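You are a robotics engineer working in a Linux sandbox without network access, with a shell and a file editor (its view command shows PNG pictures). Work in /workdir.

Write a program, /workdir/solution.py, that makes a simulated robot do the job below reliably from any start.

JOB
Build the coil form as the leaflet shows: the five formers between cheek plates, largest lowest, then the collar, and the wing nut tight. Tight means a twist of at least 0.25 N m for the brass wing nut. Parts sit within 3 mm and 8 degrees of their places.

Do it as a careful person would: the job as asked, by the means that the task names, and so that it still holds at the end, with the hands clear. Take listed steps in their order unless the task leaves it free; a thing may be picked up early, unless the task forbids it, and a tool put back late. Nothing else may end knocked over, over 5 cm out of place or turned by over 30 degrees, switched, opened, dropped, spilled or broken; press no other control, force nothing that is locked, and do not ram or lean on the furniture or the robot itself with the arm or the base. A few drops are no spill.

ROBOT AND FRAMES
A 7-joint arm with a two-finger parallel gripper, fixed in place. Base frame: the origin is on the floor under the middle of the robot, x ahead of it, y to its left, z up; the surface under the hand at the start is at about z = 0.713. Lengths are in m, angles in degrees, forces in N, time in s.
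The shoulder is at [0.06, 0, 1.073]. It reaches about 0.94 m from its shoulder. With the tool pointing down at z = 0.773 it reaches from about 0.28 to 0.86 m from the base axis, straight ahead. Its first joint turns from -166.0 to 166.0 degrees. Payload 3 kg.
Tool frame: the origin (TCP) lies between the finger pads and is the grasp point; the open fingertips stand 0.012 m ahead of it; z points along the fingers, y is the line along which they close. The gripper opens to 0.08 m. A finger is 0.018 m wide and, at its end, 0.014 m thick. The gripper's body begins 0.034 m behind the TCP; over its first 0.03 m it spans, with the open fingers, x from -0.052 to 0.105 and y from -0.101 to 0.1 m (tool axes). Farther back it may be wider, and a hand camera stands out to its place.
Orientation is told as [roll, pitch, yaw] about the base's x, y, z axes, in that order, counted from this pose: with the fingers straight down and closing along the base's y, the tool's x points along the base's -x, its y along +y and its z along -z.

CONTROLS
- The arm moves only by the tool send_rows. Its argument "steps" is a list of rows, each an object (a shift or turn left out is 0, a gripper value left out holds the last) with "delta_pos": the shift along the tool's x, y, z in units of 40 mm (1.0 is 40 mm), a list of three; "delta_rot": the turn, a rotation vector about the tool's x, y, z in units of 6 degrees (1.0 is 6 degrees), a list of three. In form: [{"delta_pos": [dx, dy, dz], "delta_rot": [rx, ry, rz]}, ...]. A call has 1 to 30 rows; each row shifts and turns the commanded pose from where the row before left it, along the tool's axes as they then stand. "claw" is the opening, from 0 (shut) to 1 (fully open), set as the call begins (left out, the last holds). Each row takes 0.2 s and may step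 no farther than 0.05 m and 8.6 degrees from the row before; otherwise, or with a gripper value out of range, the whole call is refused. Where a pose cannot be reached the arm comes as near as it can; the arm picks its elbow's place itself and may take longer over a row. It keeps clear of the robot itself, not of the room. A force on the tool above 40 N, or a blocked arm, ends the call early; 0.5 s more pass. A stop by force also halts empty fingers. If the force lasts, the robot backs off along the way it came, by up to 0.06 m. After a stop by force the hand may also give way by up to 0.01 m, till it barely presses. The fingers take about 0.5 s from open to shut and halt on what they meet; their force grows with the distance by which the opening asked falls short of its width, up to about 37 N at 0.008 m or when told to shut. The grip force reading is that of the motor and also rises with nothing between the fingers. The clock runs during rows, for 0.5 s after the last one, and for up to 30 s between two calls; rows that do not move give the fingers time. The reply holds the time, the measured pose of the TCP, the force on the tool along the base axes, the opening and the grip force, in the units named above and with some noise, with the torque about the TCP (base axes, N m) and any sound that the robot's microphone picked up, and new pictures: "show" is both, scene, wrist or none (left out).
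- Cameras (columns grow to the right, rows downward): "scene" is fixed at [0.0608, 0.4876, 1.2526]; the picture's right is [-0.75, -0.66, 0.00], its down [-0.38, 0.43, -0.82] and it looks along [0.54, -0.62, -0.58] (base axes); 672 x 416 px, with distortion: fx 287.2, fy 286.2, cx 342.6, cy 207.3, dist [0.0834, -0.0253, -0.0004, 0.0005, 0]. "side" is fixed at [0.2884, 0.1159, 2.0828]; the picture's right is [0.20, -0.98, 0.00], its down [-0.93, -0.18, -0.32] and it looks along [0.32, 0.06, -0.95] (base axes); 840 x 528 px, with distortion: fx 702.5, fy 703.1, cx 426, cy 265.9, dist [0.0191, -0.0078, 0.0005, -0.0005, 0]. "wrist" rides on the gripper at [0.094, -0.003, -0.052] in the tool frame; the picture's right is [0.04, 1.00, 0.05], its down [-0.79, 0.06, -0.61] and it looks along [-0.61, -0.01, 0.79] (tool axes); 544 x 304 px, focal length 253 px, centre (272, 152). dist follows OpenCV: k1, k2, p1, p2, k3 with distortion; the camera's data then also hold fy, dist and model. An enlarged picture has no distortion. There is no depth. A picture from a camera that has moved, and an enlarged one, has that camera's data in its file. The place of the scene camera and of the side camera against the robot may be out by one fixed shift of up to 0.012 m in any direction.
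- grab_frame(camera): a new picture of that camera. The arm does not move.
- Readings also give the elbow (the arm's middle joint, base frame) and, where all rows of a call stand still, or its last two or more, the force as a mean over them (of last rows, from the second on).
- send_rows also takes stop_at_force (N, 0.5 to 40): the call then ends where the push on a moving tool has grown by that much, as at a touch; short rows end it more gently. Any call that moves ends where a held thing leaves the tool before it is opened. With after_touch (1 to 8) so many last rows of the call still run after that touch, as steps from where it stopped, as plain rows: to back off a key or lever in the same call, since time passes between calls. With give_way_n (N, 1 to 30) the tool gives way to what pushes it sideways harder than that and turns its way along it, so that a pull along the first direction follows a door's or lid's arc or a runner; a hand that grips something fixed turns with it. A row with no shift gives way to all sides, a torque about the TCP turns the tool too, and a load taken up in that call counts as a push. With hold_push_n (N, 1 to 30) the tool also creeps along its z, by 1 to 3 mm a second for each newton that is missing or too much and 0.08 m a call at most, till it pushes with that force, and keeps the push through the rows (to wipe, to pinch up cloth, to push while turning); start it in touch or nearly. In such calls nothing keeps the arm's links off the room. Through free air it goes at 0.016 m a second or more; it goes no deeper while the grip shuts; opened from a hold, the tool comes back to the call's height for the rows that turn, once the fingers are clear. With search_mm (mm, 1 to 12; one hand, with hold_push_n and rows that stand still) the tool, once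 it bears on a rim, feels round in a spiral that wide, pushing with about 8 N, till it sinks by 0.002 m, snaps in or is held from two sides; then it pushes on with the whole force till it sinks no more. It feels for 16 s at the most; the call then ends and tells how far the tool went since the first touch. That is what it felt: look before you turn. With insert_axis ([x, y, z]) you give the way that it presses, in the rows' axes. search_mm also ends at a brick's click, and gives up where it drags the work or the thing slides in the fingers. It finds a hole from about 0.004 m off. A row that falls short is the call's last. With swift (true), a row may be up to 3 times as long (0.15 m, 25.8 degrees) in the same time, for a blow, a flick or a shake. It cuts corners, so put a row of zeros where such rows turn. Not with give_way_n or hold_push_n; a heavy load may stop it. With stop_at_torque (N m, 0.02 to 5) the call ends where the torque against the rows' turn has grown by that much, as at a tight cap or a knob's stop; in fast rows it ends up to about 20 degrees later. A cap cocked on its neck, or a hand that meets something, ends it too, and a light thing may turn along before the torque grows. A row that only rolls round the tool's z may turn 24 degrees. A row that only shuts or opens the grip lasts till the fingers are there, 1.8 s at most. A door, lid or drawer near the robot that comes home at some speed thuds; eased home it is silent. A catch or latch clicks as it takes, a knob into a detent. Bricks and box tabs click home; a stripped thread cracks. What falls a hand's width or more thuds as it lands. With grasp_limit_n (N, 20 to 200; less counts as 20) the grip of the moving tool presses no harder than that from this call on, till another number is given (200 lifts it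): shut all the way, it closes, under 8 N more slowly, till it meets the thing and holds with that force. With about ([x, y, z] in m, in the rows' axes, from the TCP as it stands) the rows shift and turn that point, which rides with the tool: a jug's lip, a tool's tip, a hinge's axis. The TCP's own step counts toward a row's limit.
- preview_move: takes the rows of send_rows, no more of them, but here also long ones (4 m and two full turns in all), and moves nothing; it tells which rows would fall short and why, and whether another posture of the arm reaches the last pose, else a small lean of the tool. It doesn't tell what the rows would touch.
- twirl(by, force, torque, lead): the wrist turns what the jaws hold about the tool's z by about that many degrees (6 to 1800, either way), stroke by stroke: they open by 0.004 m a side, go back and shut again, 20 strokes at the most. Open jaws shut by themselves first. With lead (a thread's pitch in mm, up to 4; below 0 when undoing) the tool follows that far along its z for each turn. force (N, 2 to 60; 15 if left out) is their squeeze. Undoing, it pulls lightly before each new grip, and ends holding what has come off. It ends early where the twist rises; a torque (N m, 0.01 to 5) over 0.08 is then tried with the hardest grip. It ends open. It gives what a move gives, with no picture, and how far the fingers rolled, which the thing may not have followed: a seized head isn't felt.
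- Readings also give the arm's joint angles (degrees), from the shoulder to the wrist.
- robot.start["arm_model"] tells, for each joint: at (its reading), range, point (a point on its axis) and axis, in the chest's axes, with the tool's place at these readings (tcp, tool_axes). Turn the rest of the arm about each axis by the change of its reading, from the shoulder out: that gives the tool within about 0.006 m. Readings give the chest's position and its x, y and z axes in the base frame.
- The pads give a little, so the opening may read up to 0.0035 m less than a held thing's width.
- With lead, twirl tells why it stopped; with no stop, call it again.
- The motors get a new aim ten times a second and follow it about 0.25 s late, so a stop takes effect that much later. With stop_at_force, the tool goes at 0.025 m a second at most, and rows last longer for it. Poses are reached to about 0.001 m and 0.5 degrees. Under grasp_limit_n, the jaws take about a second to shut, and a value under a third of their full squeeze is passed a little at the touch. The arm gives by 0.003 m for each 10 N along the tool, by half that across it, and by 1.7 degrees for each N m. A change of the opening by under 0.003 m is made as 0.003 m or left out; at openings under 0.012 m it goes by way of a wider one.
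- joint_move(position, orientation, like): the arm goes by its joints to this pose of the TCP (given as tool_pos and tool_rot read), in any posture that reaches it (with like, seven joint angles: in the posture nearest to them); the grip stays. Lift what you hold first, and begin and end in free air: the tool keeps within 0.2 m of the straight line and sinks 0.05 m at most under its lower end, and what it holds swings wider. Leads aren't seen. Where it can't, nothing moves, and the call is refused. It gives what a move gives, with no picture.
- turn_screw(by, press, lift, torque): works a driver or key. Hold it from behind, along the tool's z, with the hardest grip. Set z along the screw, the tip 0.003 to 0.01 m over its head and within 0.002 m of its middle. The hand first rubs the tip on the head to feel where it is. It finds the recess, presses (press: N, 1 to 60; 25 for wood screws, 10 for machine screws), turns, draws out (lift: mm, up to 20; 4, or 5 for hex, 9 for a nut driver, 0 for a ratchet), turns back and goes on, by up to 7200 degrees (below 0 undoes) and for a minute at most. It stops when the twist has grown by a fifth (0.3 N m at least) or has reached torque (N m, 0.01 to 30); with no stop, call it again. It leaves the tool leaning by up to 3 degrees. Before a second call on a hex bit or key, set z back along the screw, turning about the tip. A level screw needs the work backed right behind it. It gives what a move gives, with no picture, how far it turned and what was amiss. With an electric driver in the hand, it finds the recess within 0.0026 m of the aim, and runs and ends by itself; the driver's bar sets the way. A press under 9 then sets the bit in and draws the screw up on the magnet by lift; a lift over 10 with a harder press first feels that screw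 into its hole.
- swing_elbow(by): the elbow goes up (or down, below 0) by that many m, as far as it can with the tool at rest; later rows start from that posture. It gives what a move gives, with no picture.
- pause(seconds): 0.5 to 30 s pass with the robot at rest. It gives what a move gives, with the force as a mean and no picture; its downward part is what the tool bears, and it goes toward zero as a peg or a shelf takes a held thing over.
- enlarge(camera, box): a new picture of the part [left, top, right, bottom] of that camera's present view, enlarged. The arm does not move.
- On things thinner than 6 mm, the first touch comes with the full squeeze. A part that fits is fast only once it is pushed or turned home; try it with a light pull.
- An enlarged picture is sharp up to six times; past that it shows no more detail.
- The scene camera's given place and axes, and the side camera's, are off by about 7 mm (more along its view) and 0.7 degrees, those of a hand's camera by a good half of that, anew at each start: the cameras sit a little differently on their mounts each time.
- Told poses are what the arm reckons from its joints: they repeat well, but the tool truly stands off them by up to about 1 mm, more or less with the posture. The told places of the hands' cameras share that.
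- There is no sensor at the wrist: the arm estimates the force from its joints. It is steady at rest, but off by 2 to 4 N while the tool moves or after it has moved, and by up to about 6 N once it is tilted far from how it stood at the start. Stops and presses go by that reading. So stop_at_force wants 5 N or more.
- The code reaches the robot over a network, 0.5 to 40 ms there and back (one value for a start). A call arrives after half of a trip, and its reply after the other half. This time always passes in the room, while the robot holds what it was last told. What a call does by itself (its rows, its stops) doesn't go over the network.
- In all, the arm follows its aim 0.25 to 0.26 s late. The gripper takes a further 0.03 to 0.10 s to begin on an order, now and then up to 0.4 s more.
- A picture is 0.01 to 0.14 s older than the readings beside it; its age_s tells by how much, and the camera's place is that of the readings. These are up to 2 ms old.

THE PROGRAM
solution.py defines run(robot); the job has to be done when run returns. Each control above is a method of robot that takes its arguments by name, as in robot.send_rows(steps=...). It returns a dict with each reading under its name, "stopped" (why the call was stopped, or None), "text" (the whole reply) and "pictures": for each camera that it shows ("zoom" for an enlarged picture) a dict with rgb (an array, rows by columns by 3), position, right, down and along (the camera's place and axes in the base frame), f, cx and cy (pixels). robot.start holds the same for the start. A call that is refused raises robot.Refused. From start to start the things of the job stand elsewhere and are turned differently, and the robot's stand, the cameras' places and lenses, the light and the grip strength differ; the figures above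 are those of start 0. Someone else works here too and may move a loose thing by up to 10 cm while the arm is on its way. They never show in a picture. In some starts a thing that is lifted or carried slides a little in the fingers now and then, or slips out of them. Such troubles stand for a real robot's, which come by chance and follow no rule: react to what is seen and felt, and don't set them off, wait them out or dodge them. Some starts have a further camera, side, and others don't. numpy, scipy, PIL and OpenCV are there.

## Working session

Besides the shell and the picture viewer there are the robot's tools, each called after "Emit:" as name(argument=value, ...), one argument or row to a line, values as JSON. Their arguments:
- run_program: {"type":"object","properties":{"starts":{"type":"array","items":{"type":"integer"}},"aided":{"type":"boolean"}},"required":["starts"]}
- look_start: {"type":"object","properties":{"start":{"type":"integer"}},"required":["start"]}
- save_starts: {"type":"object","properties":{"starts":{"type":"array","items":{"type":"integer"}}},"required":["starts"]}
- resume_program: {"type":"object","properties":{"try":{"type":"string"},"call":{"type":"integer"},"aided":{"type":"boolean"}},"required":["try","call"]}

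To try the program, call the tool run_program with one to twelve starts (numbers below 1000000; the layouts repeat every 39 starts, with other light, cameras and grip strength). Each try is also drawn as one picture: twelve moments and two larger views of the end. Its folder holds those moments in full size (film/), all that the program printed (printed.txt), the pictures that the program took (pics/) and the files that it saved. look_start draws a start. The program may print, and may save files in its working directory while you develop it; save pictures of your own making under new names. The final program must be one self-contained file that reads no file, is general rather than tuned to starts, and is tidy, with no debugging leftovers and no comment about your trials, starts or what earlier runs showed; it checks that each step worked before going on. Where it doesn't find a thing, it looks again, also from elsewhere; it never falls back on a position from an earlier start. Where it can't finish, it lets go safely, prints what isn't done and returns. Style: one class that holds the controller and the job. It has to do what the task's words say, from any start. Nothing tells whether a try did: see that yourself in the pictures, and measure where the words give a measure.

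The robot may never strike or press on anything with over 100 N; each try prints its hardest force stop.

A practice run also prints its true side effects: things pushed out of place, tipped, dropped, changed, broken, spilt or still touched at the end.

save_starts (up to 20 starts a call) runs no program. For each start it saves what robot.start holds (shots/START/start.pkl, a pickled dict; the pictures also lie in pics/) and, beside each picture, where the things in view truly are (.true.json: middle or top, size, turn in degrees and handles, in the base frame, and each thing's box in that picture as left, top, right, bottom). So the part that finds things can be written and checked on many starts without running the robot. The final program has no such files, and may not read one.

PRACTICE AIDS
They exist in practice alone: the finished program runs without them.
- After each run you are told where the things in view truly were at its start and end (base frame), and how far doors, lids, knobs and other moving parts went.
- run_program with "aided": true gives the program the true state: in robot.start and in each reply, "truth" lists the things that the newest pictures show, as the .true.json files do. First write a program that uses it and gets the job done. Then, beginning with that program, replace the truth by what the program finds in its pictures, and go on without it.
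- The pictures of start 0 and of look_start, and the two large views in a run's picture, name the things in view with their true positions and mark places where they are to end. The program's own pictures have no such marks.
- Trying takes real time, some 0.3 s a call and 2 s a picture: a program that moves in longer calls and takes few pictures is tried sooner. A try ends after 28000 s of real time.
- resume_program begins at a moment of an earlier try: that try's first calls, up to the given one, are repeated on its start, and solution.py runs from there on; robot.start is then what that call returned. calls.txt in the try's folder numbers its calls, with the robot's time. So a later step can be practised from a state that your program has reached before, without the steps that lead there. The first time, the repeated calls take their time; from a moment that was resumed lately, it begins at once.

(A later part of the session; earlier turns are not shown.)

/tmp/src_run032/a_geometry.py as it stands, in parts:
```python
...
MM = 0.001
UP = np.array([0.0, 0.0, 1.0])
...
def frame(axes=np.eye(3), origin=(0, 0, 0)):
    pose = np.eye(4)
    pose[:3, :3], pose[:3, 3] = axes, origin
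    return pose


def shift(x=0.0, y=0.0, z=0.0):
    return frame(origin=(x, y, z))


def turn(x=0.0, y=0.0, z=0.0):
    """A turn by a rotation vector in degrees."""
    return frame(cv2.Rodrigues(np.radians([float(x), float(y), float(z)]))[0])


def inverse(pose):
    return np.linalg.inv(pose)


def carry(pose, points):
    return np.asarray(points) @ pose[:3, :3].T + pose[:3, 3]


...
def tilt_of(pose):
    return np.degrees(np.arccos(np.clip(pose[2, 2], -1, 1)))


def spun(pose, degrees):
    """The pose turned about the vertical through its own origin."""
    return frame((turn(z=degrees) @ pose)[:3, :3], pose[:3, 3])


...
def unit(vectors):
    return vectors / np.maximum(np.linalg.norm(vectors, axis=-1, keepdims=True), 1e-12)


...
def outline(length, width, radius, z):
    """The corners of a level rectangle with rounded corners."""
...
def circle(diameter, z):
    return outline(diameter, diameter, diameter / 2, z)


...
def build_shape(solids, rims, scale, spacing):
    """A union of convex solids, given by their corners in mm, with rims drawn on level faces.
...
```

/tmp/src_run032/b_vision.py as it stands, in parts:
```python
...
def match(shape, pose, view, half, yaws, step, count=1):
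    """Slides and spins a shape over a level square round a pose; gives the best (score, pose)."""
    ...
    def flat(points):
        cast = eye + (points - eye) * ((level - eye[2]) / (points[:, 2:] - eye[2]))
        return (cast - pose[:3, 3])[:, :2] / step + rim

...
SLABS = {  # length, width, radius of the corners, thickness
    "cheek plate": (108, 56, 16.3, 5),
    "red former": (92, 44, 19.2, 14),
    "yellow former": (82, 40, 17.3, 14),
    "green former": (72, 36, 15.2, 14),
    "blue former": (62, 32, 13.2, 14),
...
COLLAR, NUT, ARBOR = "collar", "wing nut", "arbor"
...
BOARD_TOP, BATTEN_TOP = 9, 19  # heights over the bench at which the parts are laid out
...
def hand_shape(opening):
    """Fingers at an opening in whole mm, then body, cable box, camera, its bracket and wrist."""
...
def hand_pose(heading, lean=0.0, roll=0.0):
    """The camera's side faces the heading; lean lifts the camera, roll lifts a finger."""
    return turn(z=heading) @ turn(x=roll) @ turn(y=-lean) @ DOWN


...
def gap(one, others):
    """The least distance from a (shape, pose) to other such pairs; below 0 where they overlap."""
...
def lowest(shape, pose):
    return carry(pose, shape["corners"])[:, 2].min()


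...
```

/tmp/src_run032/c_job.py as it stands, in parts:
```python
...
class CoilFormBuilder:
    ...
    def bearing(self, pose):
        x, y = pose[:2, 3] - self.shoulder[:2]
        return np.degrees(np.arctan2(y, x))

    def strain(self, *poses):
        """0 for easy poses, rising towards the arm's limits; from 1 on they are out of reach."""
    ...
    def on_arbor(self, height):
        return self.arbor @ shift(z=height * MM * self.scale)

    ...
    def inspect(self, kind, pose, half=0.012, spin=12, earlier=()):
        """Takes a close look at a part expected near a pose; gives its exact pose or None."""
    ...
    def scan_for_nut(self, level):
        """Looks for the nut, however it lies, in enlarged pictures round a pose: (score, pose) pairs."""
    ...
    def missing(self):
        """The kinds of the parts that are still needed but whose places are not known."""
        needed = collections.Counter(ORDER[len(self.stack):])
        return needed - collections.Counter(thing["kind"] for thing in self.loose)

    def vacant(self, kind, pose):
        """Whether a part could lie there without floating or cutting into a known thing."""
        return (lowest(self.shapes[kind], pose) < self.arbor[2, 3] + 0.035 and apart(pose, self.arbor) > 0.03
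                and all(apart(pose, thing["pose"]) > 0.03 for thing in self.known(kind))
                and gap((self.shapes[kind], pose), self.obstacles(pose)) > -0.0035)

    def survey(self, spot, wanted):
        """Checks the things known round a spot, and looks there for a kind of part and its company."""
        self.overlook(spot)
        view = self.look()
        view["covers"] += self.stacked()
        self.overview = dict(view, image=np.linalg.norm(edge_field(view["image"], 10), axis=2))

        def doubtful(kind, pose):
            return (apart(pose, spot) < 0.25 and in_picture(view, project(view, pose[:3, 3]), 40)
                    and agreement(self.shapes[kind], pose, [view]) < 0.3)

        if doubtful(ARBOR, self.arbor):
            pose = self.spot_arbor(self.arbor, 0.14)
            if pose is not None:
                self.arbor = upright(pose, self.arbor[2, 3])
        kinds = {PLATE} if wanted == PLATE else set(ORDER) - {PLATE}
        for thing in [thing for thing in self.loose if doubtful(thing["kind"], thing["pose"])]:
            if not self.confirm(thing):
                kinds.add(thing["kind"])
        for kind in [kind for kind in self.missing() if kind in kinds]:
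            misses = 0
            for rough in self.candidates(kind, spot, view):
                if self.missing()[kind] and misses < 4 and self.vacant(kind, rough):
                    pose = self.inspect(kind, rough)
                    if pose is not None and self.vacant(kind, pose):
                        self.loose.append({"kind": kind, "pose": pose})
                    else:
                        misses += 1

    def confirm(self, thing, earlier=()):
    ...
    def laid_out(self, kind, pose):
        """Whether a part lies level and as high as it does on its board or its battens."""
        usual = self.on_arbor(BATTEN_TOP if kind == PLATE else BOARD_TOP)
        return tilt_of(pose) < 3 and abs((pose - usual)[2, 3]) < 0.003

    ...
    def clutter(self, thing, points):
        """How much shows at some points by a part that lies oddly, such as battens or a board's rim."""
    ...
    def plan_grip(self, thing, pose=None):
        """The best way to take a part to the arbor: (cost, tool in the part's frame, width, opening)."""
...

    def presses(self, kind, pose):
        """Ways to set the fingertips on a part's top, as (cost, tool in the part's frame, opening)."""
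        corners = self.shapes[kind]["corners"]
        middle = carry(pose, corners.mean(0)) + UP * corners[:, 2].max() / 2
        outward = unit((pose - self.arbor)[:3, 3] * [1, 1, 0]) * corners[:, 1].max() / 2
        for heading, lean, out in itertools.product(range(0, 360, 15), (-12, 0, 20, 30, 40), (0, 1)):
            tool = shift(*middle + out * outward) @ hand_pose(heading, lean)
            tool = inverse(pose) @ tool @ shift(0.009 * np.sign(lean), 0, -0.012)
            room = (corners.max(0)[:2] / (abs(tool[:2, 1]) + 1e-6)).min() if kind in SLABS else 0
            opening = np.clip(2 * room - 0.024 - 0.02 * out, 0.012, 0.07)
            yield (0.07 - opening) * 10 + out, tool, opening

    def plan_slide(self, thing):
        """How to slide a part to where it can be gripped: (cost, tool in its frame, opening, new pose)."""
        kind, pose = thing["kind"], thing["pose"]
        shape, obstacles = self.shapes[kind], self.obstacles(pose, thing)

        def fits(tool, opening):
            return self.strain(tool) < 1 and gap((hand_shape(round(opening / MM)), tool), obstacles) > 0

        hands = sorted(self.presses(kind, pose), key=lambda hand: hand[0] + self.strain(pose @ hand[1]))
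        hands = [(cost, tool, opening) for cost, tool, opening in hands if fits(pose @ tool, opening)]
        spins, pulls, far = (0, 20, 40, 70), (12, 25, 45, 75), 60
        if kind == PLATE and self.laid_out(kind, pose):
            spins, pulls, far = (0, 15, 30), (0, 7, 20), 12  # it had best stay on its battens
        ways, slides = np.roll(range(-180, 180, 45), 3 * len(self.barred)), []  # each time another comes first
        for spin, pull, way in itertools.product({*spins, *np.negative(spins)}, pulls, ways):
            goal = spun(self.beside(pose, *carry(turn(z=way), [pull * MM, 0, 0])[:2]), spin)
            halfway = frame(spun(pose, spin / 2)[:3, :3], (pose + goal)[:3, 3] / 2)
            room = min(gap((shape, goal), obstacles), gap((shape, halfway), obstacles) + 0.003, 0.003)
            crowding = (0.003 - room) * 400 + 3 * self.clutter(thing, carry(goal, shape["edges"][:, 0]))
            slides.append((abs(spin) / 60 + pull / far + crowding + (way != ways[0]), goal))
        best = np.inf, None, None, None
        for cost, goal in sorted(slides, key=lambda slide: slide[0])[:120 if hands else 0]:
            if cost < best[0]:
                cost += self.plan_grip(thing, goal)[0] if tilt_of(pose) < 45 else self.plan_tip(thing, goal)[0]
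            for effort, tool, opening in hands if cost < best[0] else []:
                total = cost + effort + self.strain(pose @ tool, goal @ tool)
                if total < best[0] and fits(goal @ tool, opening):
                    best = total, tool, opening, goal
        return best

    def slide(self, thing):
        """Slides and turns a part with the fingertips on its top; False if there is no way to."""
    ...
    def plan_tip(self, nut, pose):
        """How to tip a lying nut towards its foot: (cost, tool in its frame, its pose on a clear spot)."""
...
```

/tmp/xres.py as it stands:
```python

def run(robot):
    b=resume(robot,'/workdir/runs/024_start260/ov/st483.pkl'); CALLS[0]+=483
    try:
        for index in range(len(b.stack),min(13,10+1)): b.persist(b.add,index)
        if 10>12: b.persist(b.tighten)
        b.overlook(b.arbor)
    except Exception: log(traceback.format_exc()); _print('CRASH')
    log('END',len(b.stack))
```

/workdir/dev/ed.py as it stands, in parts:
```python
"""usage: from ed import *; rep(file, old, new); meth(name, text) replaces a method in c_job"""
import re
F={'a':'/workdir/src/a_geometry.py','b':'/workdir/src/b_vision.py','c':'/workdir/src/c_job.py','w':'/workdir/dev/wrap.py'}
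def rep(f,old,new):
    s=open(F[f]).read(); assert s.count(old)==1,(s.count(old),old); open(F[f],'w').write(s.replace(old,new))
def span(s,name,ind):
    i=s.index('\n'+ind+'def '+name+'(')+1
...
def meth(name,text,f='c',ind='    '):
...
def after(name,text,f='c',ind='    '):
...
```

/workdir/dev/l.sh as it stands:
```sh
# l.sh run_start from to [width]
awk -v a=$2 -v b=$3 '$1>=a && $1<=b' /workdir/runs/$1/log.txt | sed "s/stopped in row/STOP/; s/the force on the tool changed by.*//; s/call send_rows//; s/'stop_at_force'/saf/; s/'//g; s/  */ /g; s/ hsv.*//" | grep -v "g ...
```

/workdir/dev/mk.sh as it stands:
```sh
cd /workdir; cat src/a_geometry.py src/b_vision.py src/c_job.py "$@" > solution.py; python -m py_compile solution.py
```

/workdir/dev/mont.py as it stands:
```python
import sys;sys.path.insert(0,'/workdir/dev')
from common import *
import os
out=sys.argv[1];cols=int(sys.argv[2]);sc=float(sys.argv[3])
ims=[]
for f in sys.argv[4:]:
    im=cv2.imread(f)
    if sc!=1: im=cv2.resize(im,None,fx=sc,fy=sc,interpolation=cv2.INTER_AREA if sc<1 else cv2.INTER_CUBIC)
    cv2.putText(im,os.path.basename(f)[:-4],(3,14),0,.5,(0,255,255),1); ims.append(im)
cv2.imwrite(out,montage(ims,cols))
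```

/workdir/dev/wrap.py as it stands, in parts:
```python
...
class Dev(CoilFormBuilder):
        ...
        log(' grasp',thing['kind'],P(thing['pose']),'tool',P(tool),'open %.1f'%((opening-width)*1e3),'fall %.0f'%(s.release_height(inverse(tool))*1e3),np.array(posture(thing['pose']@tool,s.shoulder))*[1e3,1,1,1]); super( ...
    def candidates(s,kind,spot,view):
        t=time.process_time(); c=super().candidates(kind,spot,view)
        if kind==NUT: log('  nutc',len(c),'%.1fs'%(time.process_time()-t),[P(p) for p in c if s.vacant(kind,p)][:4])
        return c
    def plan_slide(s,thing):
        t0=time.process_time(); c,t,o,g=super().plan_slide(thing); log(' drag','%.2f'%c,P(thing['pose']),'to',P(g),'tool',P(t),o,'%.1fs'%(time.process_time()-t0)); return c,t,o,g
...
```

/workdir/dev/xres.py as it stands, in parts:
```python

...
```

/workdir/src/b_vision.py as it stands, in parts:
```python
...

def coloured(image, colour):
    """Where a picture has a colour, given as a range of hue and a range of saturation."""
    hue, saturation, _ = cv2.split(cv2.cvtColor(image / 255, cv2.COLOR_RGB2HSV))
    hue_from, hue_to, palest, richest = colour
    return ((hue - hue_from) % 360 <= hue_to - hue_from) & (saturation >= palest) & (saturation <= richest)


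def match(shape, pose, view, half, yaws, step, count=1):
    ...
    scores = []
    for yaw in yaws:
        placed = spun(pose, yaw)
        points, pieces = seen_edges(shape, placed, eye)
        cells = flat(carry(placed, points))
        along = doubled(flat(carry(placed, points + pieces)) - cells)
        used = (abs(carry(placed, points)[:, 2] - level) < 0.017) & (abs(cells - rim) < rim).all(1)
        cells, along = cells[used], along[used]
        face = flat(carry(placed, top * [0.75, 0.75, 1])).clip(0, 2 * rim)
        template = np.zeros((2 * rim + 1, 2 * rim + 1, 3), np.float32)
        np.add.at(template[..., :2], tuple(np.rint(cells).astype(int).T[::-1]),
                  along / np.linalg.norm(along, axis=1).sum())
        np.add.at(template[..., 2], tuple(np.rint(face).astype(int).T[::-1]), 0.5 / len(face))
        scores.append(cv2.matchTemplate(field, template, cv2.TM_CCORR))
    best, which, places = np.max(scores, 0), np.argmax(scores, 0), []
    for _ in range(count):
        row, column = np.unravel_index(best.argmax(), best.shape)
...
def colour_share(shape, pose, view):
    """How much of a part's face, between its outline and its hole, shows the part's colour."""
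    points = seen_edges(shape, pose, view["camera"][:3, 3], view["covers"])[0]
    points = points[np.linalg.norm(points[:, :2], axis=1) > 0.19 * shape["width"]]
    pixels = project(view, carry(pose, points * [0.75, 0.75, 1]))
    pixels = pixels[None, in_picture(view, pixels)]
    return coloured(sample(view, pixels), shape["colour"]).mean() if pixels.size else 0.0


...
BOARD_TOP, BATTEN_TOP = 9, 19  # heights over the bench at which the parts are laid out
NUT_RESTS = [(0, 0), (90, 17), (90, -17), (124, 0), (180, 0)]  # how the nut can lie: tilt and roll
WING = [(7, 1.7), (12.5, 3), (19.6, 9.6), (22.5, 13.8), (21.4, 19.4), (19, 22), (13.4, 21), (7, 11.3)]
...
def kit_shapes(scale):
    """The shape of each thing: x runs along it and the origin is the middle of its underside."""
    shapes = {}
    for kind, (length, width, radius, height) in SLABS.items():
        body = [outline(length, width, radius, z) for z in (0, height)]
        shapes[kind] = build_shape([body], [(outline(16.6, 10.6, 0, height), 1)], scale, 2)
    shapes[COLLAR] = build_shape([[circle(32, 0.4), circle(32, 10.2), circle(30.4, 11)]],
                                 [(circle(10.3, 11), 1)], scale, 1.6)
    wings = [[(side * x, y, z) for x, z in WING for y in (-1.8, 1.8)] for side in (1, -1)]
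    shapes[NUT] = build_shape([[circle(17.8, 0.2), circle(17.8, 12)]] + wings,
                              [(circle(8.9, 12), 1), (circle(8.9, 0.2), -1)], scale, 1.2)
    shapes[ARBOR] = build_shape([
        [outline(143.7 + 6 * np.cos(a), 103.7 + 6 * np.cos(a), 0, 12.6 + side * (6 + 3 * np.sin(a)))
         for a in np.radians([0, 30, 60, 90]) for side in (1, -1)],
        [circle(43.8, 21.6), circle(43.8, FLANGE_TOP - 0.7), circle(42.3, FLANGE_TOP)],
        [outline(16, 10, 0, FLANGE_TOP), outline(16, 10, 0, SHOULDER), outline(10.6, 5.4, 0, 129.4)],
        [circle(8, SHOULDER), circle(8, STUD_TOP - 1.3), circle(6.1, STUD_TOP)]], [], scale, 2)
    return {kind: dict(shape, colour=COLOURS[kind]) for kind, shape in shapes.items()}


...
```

View /tmp/m.png

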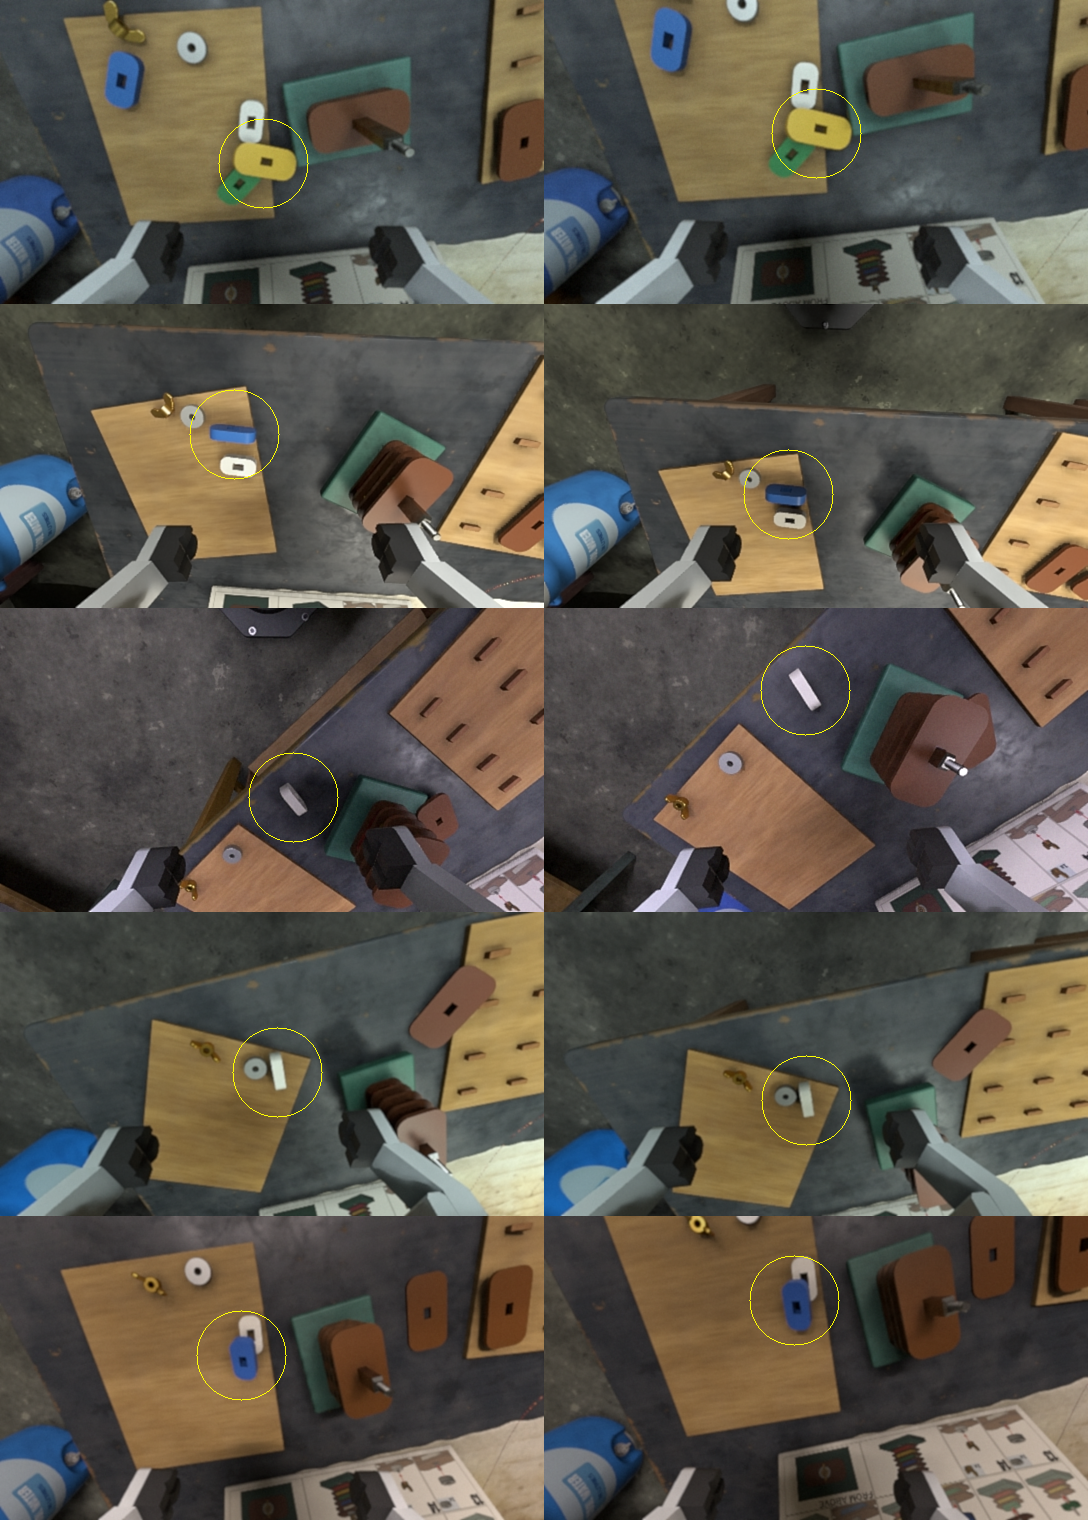

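```bash
cd /workdir && sh dev/l.sh 032_start277 258 290 130 | head -30; sh dev/l.sh 032_start291 615 645 130 | head -24; cd runs/032_start262; python ../../dev/mont.py /tmp/m.png 2 1 pics/1690_wrist.png pics/1696_wrist.png pics/1702_wrist.png pics/1708_wrist.png pics/1714_wrist.png pics/1720_wrist.png ov/142_*.jpg ov/150_*.jpg
```

```text
258 331 fit 52 check_arbor arbor 0.76 d [ 0.1 -0.4 0.1] [ 0. -0. -0.1] 
259 331 fit 53 accept yellow 0.00 d [0. 0. 0.] [ 0. 0. -0.] 
260 331 fit 54 trace_part yellow 0.00 d [0. 0. 0.] [ 0. 0. -0.] 
261 331 fit 55 trace_part yellow 0.00 d [0. 0. 0.] [ 0. 0. -0.] 
262 331 fit 56 trace_part yellow 0.00 d [0. 0. 0.] [ 0. 0. -0.] 
265 335 fit 57 survey yellow 0.16 d [ 0.4 1.4 -0. ] [ 0. 0. -0.7] 
265 335 survey [623.3 425.5] missing {yellow former: 1}
268 337 fit 58 survey yellow 0.28 d [-2.7 1.4 -0. ] [ 0. 0. -3.1] 
269 337 fit 59 survey yellow 0.14 d [-2.8 -1.7 -0. ] [-0. -0. -3.] 
269 337 survey [665. 441.7] missing {yellow former: 1}
272 340 fit 60 confirm wing 0.75 d [ 3.3 1.8 -4.3] [-25.1 4.5 -0.2] share 1.00
273 340 fit 61 survey yellow 0.24 d [ 9.2 -4.9 -13.4] [-2.6 7.7 6.2] 
273 340 survey [496.3 271. ] missing {yellow former: 1}
276 344 fit 62 survey yellow 0.25 d [2.3 4.2 0. ] [-0. -0. -2.4] 
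277 344 fit 63 survey yellow 0.37 d [ 7.6 -3.8 20.4] [-0. 0. 7.2] 
277 344 survey [494.3 610.4] missing {yellow former: 1}
280 350 fit 64 survey yellow 0.33 d [ 0.2 -1.4 0. ] [ 0. -0. -3.] 
280 350 survey [835.7 273. ] missing {yellow former: 1}
283 355 fit 65 survey yellow 0.42 d [-1.2 0.4 0. ] [ 0. 0. -1.5] 
284 355 fit 66 survey yellow 0.34 d [-1.2 -1.5 -0. ] [-0. 0. 1.9] 
284 355 survey [325.6 439.6] missing {yellow former: 1}
288 360 fit 67 survey yellow 0.40 d [ 1. -4.1 -0. ] [-0. 0. 2.4] 
289 360 fit 68 survey yellow 0.39 d [-9.9 -7.3 0. ] [0. 0. 7.4] 
290 360 fit 69 survey yellow 0.26 d [-2. -1.7 -0. ] [-0. 0. 1.9] 
290 360 survey [667. 102.3] missing {yellow former: 1}
615 684 fit 140 check_arbor arbor 0.76 d [ 0.3 -0.2 -0. ] [-0. 0. 0.] 
616 684 fit 141 accept blue 0.00 d [0. 0. 0.] [ 0. 0. -0.] 
617 684 fit 142 trace_part blue 0.00 d [0. 0. 0.] [ 0. 0. -0.] 
618 684 fit 143 trace_part blue 0.00 d [0. 0. 0.] [ 0. 0. -0.] 
619 684 fit 144 trace_part blue 0.00 d [0. 0. 0.] [ 0. 0. -0.] 
621 688 survey [642.4 -77.7] missing {blue former: 1}
623 691 survey [711.1 -98.4] missing {blue former: 1}
625 694 survey [ 471.2 -106.3] missing {blue former: 1}
627 698 survey [703.1 141.5] missing {blue former: 1}
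630 702 fit 145 survey blue 0.32 d [ 0.9 0.3 -0. ] [ 0. -0. 6.5] 
631 702 fit 146 survey blue 0.36 d [ -5.6 -13.1 0. ] [ 0. 0. 14.4] 
631 702 survey [ 719. -338.2] missing {blue former: 1}
633 707 survey [463.3 133.5] missing {blue former: 1}
635 712 survey [ 479.2 -346.2] missing {blue former: 1}
637 718 survey [695.2 381.4] missing {blue former: 1}
640 722 survey [455.3 373.4] missing {blue former: 1}
642 727 survey [642.4 -77.7] missing {blue former: 1}
644 729 survey [711.1 -98.4] missing {blue former: 1}
```

View /tmp/m.png

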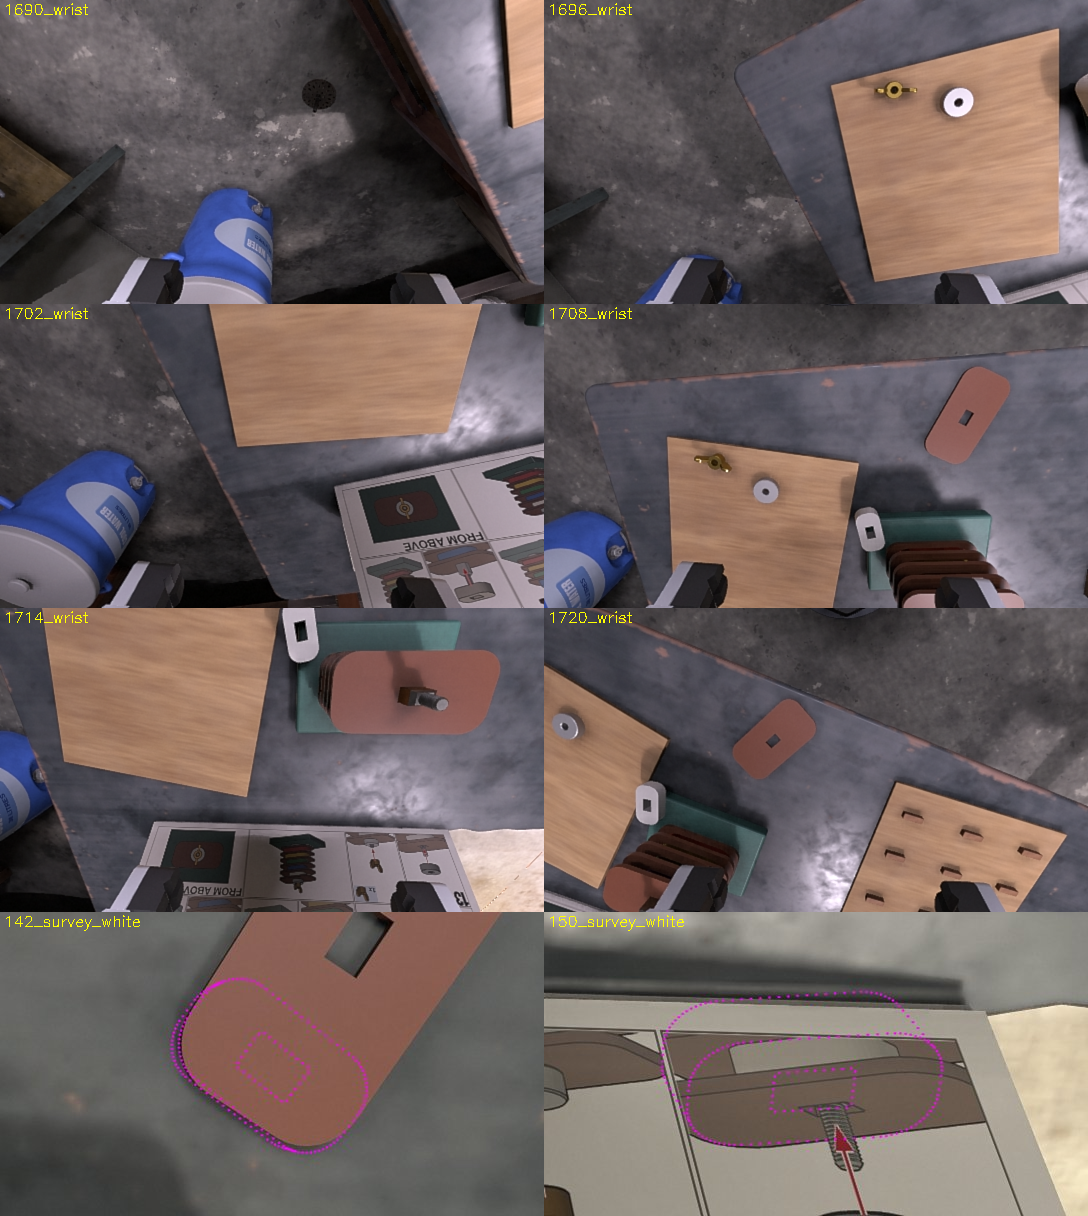

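```bash
cd /workdir/dev && python - <<'E'
from ed import *
rep('b','''        shapes[kind] = build_shape([body], [(outline(16.6, 10.6, 0, height), 1)], scale, 2)''',
'''        hole = [(outline(16.6, 10.6, 0, height), 1), (outline(16.6, 10.6, 0, 0), -1)]
        shapes[kind] = build_shape([body], hole, scale, 2)''')
rep('b','''                                 [(circle(10.3, 11), 1)], scale, 1.6)''','''                                 [(circle(10.3, 11), 1), (circle(10.3, 0.4), -1)], scale, 1.6)''')
rep('b','''NUT_RESTS =''','''RESTS = [(0, 0), (13, 0), (0, 90)]  # how a former or the collar can lie: height over its board and tilt
NUT_RESTS =''')
after('coloured','''
def inward(shape, points):
    """Points of a shape's edges, drawn in to where its own colour shows."""
    return points * [0.75, 0.75, 0.5] + UP * np.median(shape["corners"][:, 2]) / 2
''','b','')
rep('b','flat(carry(placed, top * [0.75, 0.75, 1]))','flat(carry(placed, inward(shape, top)))')
rep('b','carry(pose, points * [0.75, 0.75, 1])','carry(pose, inward(shape, points))')
meth('candidates','''
    def candidates(self, kind, spot, view, height, tilt):
        """Likely poses of a kind of part round a spot, the likeliest first."""
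        shape = self.shapes[kind]
        height += BATTEN_TOP if kind == PLATE else BOARD_TOP
        level = shift(*spot[:2, 3], self.on_arbor(height)[2, 3])
        if kind == NUT:
            places = self.scan_for_nut(level)
        else:
            resting = level @ shift(z=-lowest(shape, turn(x=tilt))) @ turn(x=tilt) if tilt else level
            yaws = [0] if kind == COLLAR and not tilt else range(0, 180, 5)
            places = match(shape, resting, view, 0.24, yaws, 0.0015, 12)
        return [pose for score, pose in sorted(places, key=lambda place: -place[0]) if score > 0.3]
''')
rep('c','''        for kind in [kind for kind in self.missing() if kind in kinds]:
            misses = 0
            for rough in self.candidates(kind, spot, view):
                if self.missing()[kind] and misses < 4 and self.vacant(kind, rough):
                    pose = self.inspect(kind, rough)
                    if pose is not None and self.vacant(kind, pose):
                        self.loose.append({"kind": kind, "pose": pose})
                    else:
                        misses += 1
''','''        for rest, kind in itertools.product(RESTS, [kind for kind in self.missing() if kind in kinds]):
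            may_lie_oddly = kind not in (PLATE, NUT) and (kind == wanted or kind in self.last_seen)
            if self.missing()[kind] and (rest == RESTS[0] or may_lie_oddly):
                self.sift(kind, self.candidates(kind, spot, view, *rest))

    def sift(self, kind, candidates):
        """Takes a close look at the best candidates for a kind of part, and notes the true ones."""
        misses = 0
        for rough in candidates:
            if self.missing()[kind] and misses < 4 and self.vacant(kind, rough):
                pose = self.inspect(kind, rough)
                if pose is not None and self.vacant(kind, pose):
                    self.loose.append({"kind": kind, "pose": pose})
                else:
                    misses += 1
''')
meth('presses','''
    def presses(self, kind, pose):
        """Ways to set the fingertips on a part's top, as (cost, tool in the part's frame, opening)."""
        half = self.shapes[kind]["corners"].max(0) / [1, 1, 2]

        def extent(direction):
            return (half / (abs(direction) + 1e-6)).min()

        top = carry(pose, UP * half) + UP * extent(pose[2, :3])
        outward = unit((pose - self.arbor)[:3, 3] * [1, 1, 0])
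        outward *= min(half[1], extent(outward @ pose[:3, :3])) / 2
        for heading, lean, out in itertools.product(range(0, 360, 15), (-12, 0, 20, 30, 40), (0, 1)):
            tool = shift(*top + out * outward) @ hand_pose(heading, lean)
            tool = inverse(pose) @ tool @ shift(0.009 * np.sign(lean), 0, -0.012)
            room = extent(tool[:3, 1]) if kind in SLABS else 0
            opening = np.clip(2 * room - 0.024 - 0.02 * out, 0.012, 0.07)
            yield (0.07 - opening) * 10 + out, tool, opening

    def slides(self, thing):
        """Where a part could be slid to, as (cost, new pose)."""
        kind, pose = thing["kind"], thing["pose"]
        shape, obstacles = self.shapes[kind], self.obstacles(pose, thing)
        spins, pulls, far, rise = (0, 20, 40, 70), (12, 25, 45, 75), 60, 0.0
        ways = self.bearing(pose) + np.roll(range(-180, 180, 45), 3 * len(self.barred))  # the first is liked best
        if kind == PLATE and self.laid_out(kind, pose):  # it had best stay on its battens
            spins, pulls, far = (0, 15, 30), (0, 7, 20), 12
        elif kind != NUT and tilt_of(pose) > 45:  # drawn sideways by its top, it rises a little and falls flat
            spins, pulls, rise = (0,), (32,), 0.003
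            ways = np.degrees(np.arctan2(pose[1, 2], pose[0, 2])) + np.array([0, 180])
        for spin, pull, way in itertools.product({*spins, *np.negative(spins)}, pulls, ways):
            goal = spun(shift(*carry(turn(z=way), [pull * MM, 0, rise])) @ pose, spin)
            halfway = frame(spun(pose, spin / 2)[:3, :3], (pose + goal)[:3, 3] / 2)
            room = min(gap((shape, goal), obstacles), gap((shape, halfway), obstacles) + 0.003, 0.003)
            crowding = (0.003 - room) * 400 + 3 * self.clutter(thing, carry(goal, shape["edges"][:, 0]))
            yield abs(spin) / 60 + pull / far + crowding + (way != ways[0]), goal
''')
meth('plan_slide','''
    def plan_slide(self, thing):
        """How to slide a part to where it can be gripped: (cost, tool in its frame, opening, new pose)."""
        kind, pose = thing["kind"], thing["pose"]
        obstacles = self.obstacles(pose, thing)

        def fits(tool, opening):
            return self.strain(tool) < 1 and gap((hand_shape(round(opening / MM)), tool), obstacles) > 0

        hands = sorted(self.presses(kind, pose), key=lambda hand: hand[0] + self.strain(pose @ hand[1]))
        hands = [(cost, tool, opening) for cost, tool, opening in hands if fits(pose @ tool, opening)]
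        best = np.inf, None, None, None
        for cost, goal in sorted(self.slides(thing), key=lambda slide: slide[0])[:120 if hands else 0]:
            if cost < best[0] and tilt_of(pose) < 45:
                cost += self.plan_grip(thing, goal)[0]
            elif cost < best[0] and kind == NUT:
                cost += self.plan_tip(thing, goal)[0]
            for effort, tool, opening in hands if cost < best[0] else []:
                total = cost + effort + self.strain(pose @ tool, goal @ tool)
                if total < best[0] and fits(goal @ tool, opening):
                    best = total, tool, opening, goal
        return best
''')
rep('w','''    def candidates(s,kind,spot,view):
        t=time.process_time(); c=super().candidates(kind,spot,view)''','''    def candidates(s,kind,*a):
        t=time.process_time(); c=super().candidates(kind,*a)''')
E
cd .. && sh dev/mk.sh dev/wrap.py dev/xres.py; for s in 262 277 282 287 289 291; do echo -n "$s: "; grep "ADD\|not found" runs/032_start$s/log.txt | grep -B1 -m1 "not found" | head -1; done
```

```text
262: 637 852 ADD 9 white former real 895 cpu 74
277: 252 326 ADD 3 yellow former real 325 cpu 28
282: 480 592 ADD 7 blue former real 618 cpu 43
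287: 710 927 ADD 9 white former real 1050 cpu 87
289: 821 1098 ADD 9 white former real 1205 cpu 107
291: 609 681 ADD 7 blue former real 781 cpu 83
```

```bash
cd /workdir/dev && python - <<'E'
from ed import *
rep('c','0.02 * out, 0.012, 0.07)','0.02 * out, 0.004, 0.07)')
E
cd .. && sh dev/mk.sh dev/wrap.py dev/xres.py
```

```text
(no output)
```

Emit:
resume_program(
  try="032_start277",
  call=252,
  aided=true,
)

```text
start 277: the program ran to its end; ended at 427 s after 69 calls; force stops 0; side effects: none; picture: runs/033_start277/film.png
truly, at the start (base frame, m): former arbor middle [0.524, 0.469, 0.777], turned -129.0 degrees; brown cheek plate middle [0.188, 0.669, 0.721], turned 139.0 degrees; red coil former middle [0.664, 0.32, 0.717], turned 157.0 degrees; brown cheek plate middle [0.252, 0.618, 0.721], turned 158.0 degrees; yellow coil former middle [0.753, 0.333, 0.717], turned 108.0 degrees; brown cheek plate middle [0.324, 0.566, 0.721], turned -43.0 degrees; green coil former middle [0.686, 0.416, 0.717], turned 88.0 degrees; brown cheek plate middle [0.268, 0.77, 0.721], turned 159.0 degrees; blue coil former middle [0.662, 0.229, 0.717], turned 108.0 degrees; brown cheek plate middle [0.338, 0.727, 0.721], turned -15.0 degrees; white coil former middle [0.608, 0.378, 0.717], turned 122.0 degrees; brown cheek plate middle [0.404, 0.675, 0.721], turned -36.0 degrees; clamp collar middle [0.581, 0.273, 0.715], turned -134.0 degrees; brass wing nut middle [0.609, 0.2, 0.719], turned -103.0 degrees; former board middle [0.678, 0.319, 0.705], turned -48.0 degrees
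truly, at the end (base frame, m): former arbor middle [0.524, 0.469, 0.777], turned -129.0 degrees; brown cheek plate middle [0.188, 0.669, 0.721], turned 139.0 degrees; red coil former middle [0.524, 0.469, 0.744], turned -129.0 degrees; brown cheek plate middle [0.252, 0.618, 0.721], turned 158.0 degrees; yellow coil former middle [0.524, 0.469, 0.763], turned 50.0 degrees; brown cheek plate middle [0.524, 0.469, 0.734], turned -129.0 degrees; green coil former middle [0.693, 0.417, 0.717], turned 87.0 degrees; brown cheek plate middle [0.524, 0.469, 0.753], turned -130.0 degrees; blue coil former middle [0.662, 0.229, 0.717], turned 108.0 degrees; brown cheek plate middle [0.338, 0.727, 0.721], turned -15.0 degrees; white coil former middle [0.605, 0.375, 0.717], turned 122.0 degrees; brown cheek plate middle [0.404, 0.675, 0.721], turned -36.0 degrees; clamp collar middle [0.581, 0.273, 0.715], turned -134.0 degrees; brass wing nut middle [0.61, 0.201, 0.719], turned -104.0 degrees; former board middle [0.678, 0.319, 0.705], turned -48.0 degrees; cheek board middle [0.296, 0.672, 0.71], turned -37.0 degrees
```

Emit:
resume_program(
  try="032_start282",
  call=480,
  aided=true,
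)

```text
start 282: the simulator could not run this start; take another
```

```bash
cd /workdir && ls runs | tail -4; df -h /workdir | tail -1; sh dev/l.sh 033_start277 252 300 170 | head -40
```

```text
032_start289
032_start291
033_start277
034_start282
/dev/vda        252G   19G   63G  23% /
253 327 ADD 3 yellow former real 203 cpu 1
259 332 fit 1 check_arbor arbor 0.73 d [-0.1 -0.3 0. ] [ 0. -0. -0.1] 
260 332 fit 2 accept yellow 0.00 d [0. 0. 0.] [ 0. 0. -0.] 
261 332 fit 3 trace_part yellow 0.00 d [0. 0. 0.] [ 0. 0. -0.] 
262 332 fit 4 trace_part yellow 0.00 d [0. 0. 0.] [ 0. 0. -0.] 
263 332 fit 5 trace_part yellow 0.00 d [0. 0. 0.] [ 0. 0. -0.] 
266 336 fit 6 sift yellow 0.19 d [ 0.7 1.3 -0. ] [ 0. 0. -0.] 
267 336 fit 7 sift yellow 0.87 d [ 5.8 0.7 -2.4] [ 2.7 -19.2 -4.5] share 1.00
267 336 survey [623.3 425.5] missing {}
269 338 survey [638.1 421.7] missing {}
270 338 fit 8 confirm yellow 0.84 d [0.2 0.3 0. ] [ 0. -0. -0.3] share 1.00
272 340 fit 9 confirm yellow 0.99 d [ 1. 0.7 -0.6] [-4.6 -6.7 -1.7] share 1.00
272 340 drag 5.90 [639.3 422.6 720.5] y117.2 t26.1 to [650.9 496.7 720.5] y47.2 t26.1 tool [-2.7 -2.9 29.3] y64.9 t142.0 0.06854416319838219 3.7s
274 355 {saf: 12} [629.4 423.1 793.8] F [0.3, -1.4, 1.3] Tz 0.03 w 0.0689 q7 -143.3 
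275 355 fit 10 confirm yellow 0.96 d [ 0.9 -0.1 -1.6] [ 0. -0. -0.5] share 1.00
276 358 {saf: 12} [630.3 423.1 765.5] F [0.5, -0.8, 2.8] Tz 0.11 w 0.0689 q7 -143.0 
278 361 {saf: 7.0} [631.6 423.4 747.1] F [-1.1, -0.8, 1.3] Tz 0.0 w 0.0689 q7 -143.0 STOP 8: 
279 367 {saf: 25} [646.8 505.3 746.6] F [-0.4, -0.7, 0.6] Tz 0.04 w 0.0689 q7 -78.7 
283 372 fit 11 sift yellow 0.19 d [-1.7 0. -0. ] [ 0. 0. -4.] 
284 372 fit 12 sift yellow 0.17 d [-0.6 -0. -0. ] [-0. 0. 1.9] 
285 372 fit 13 sift yellow 0.21 d [-0.5 0.3 0. ] [ 0. 0. -3.1] 
286 372 fit 14 sift yellow 0.77 d [ 3.7 -0.2 -5.2] [ -1.7 -14.7 -1. ] share 1.00
286 372 survey [640.2 422.5] missing {}
288 375 survey [639.4 429.8] missing {}
289 375 fit 15 confirm yellow 0.75 d [0. 0.3 0. ] [-0. -0. 0.3] share 1.00
291 377 fit 16 confirm yellow 0.98 d [ 1.8 0.6 -0.7] [-8.6 -9.2 -2. ] share 1.00
291 377 grasp yellow former [641.3 430.7 717.6] y101.1 t26.1 tool [-15.2 0. 17.4] y-180.0 t150.0 open 5.3 fall 0 [589.2 46. 4.4 71. ]
293 388 {saf: 12} [636.4 418.6 783.3] F [-0.2, 0.3, 1.7] Tz 0.03 w 0.0459 q7 64.5 
294 388 fit 17 confirm yellow 0.97 d [ 0.1 0.8 -0. ] [ 0. -0. 0.2] share 1.00
295 391 {saf: 12} [636.6 419.8 755.9] F [-0.1, -2.4, 1.5] Tz 0.21 w 0.0459 q7 62.4 
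299 396 {saf: 7.0} [635.8 420.4 737.2] F [0.0, -0.6, 2.1] Tz 0.06 w 0.0459 q7 61.8 
300 398 {claw: 0.0} [637. 420.6 737.7] F [2.3, -0.5, 2.0] Tz -0.02 w 0.0404 q7 60.9 
```

Emit:
resume_program(
  try="032_start287",
  call=710,
  aided=true,
)

```text
start 287: the program ran to its end; ended at 1181 s after 242 calls; force stops 0; side effects: none; picture: runs/035_start287/film.png
truly, at the start (base frame, m): former arbor middle [0.373, 0.527, 0.792], turned 112.0 degrees; brown cheek plate middle [0.018, 0.469, 0.737], turned 25.0 degrees; red coil former middle [0.646, 0.458, 0.732], turned -40.0 degrees; brown cheek plate middle [0.106, 0.469, 0.737], turned -160.0 degrees; yellow coil former middle [0.698, 0.573, 0.732], turned 30.0 degrees; brown cheek plate middle [0.195, 0.475, 0.737], turned -2.0 degrees; green coil former middle [0.554, 0.588, 0.732], turned -4.0 degrees; brown cheek plate middle [0.007, 0.598, 0.737], turned -176.0 degrees; blue coil former middle [0.714, 0.442, 0.732], turned 145.0 degrees; brown cheek plate middle [0.095, 0.605, 0.737], turned 16.0 degrees; white coil former middle [0.549, 0.488, 0.732], turned 177.0 degrees; brown cheek plate middle [0.184, 0.609, 0.737], turned 16.0 degrees; clamp collar middle [0.567, 0.381, 0.73], turned -84.0 degrees; brass wing nut middle [0.675, 0.364, 0.736], turned 72.0 degrees; cheek board middle [0.102, 0.538, 0.725], turned 2.0 degrees
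truly, at the end (base frame, m): former arbor middle [0.373, 0.527, 0.792], turned 112.0 degrees; brown cheek plate middle [0.373, 0.527, 0.788], turned -68.0 degrees; red coil former middle [0.373, 0.527, 0.759], turned 112.0 degrees; brown cheek plate middle [0.373, 0.527, 0.807], turned 113.0 degrees; yellow coil former middle [0.373, 0.527, 0.778], turned 112.0 degrees; brown cheek plate middle [0.373, 0.527, 0.749], turned -68.0 degrees; green coil former middle [0.373, 0.527, 0.797], turned 112.0 degrees; brown cheek plate middle [0.299, 0.606, 0.731], turned 167.0 degrees; blue coil former middle [0.373, 0.527, 0.817], turned 112.0 degrees; brown cheek plate middle [0.373, 0.527, 0.768], turned -68.0 degrees; white coil former middle [0.374, 0.527, 0.836], turned -68.0 degrees; brown cheek plate middle [0.373, 0.527, 0.826], turned -67.0 degrees; clamp collar middle [0.567, 0.381, 0.73], turned -84.0 degrees; brass wing nut middle [0.675, 0.364, 0.736], turned 72.0 degrees; cheek board middle [0.102, 0.538, 0.725], turned 2.0 degrees; former board middle [0.632, 0.501, 0.72], turned -2.0 degrees
```

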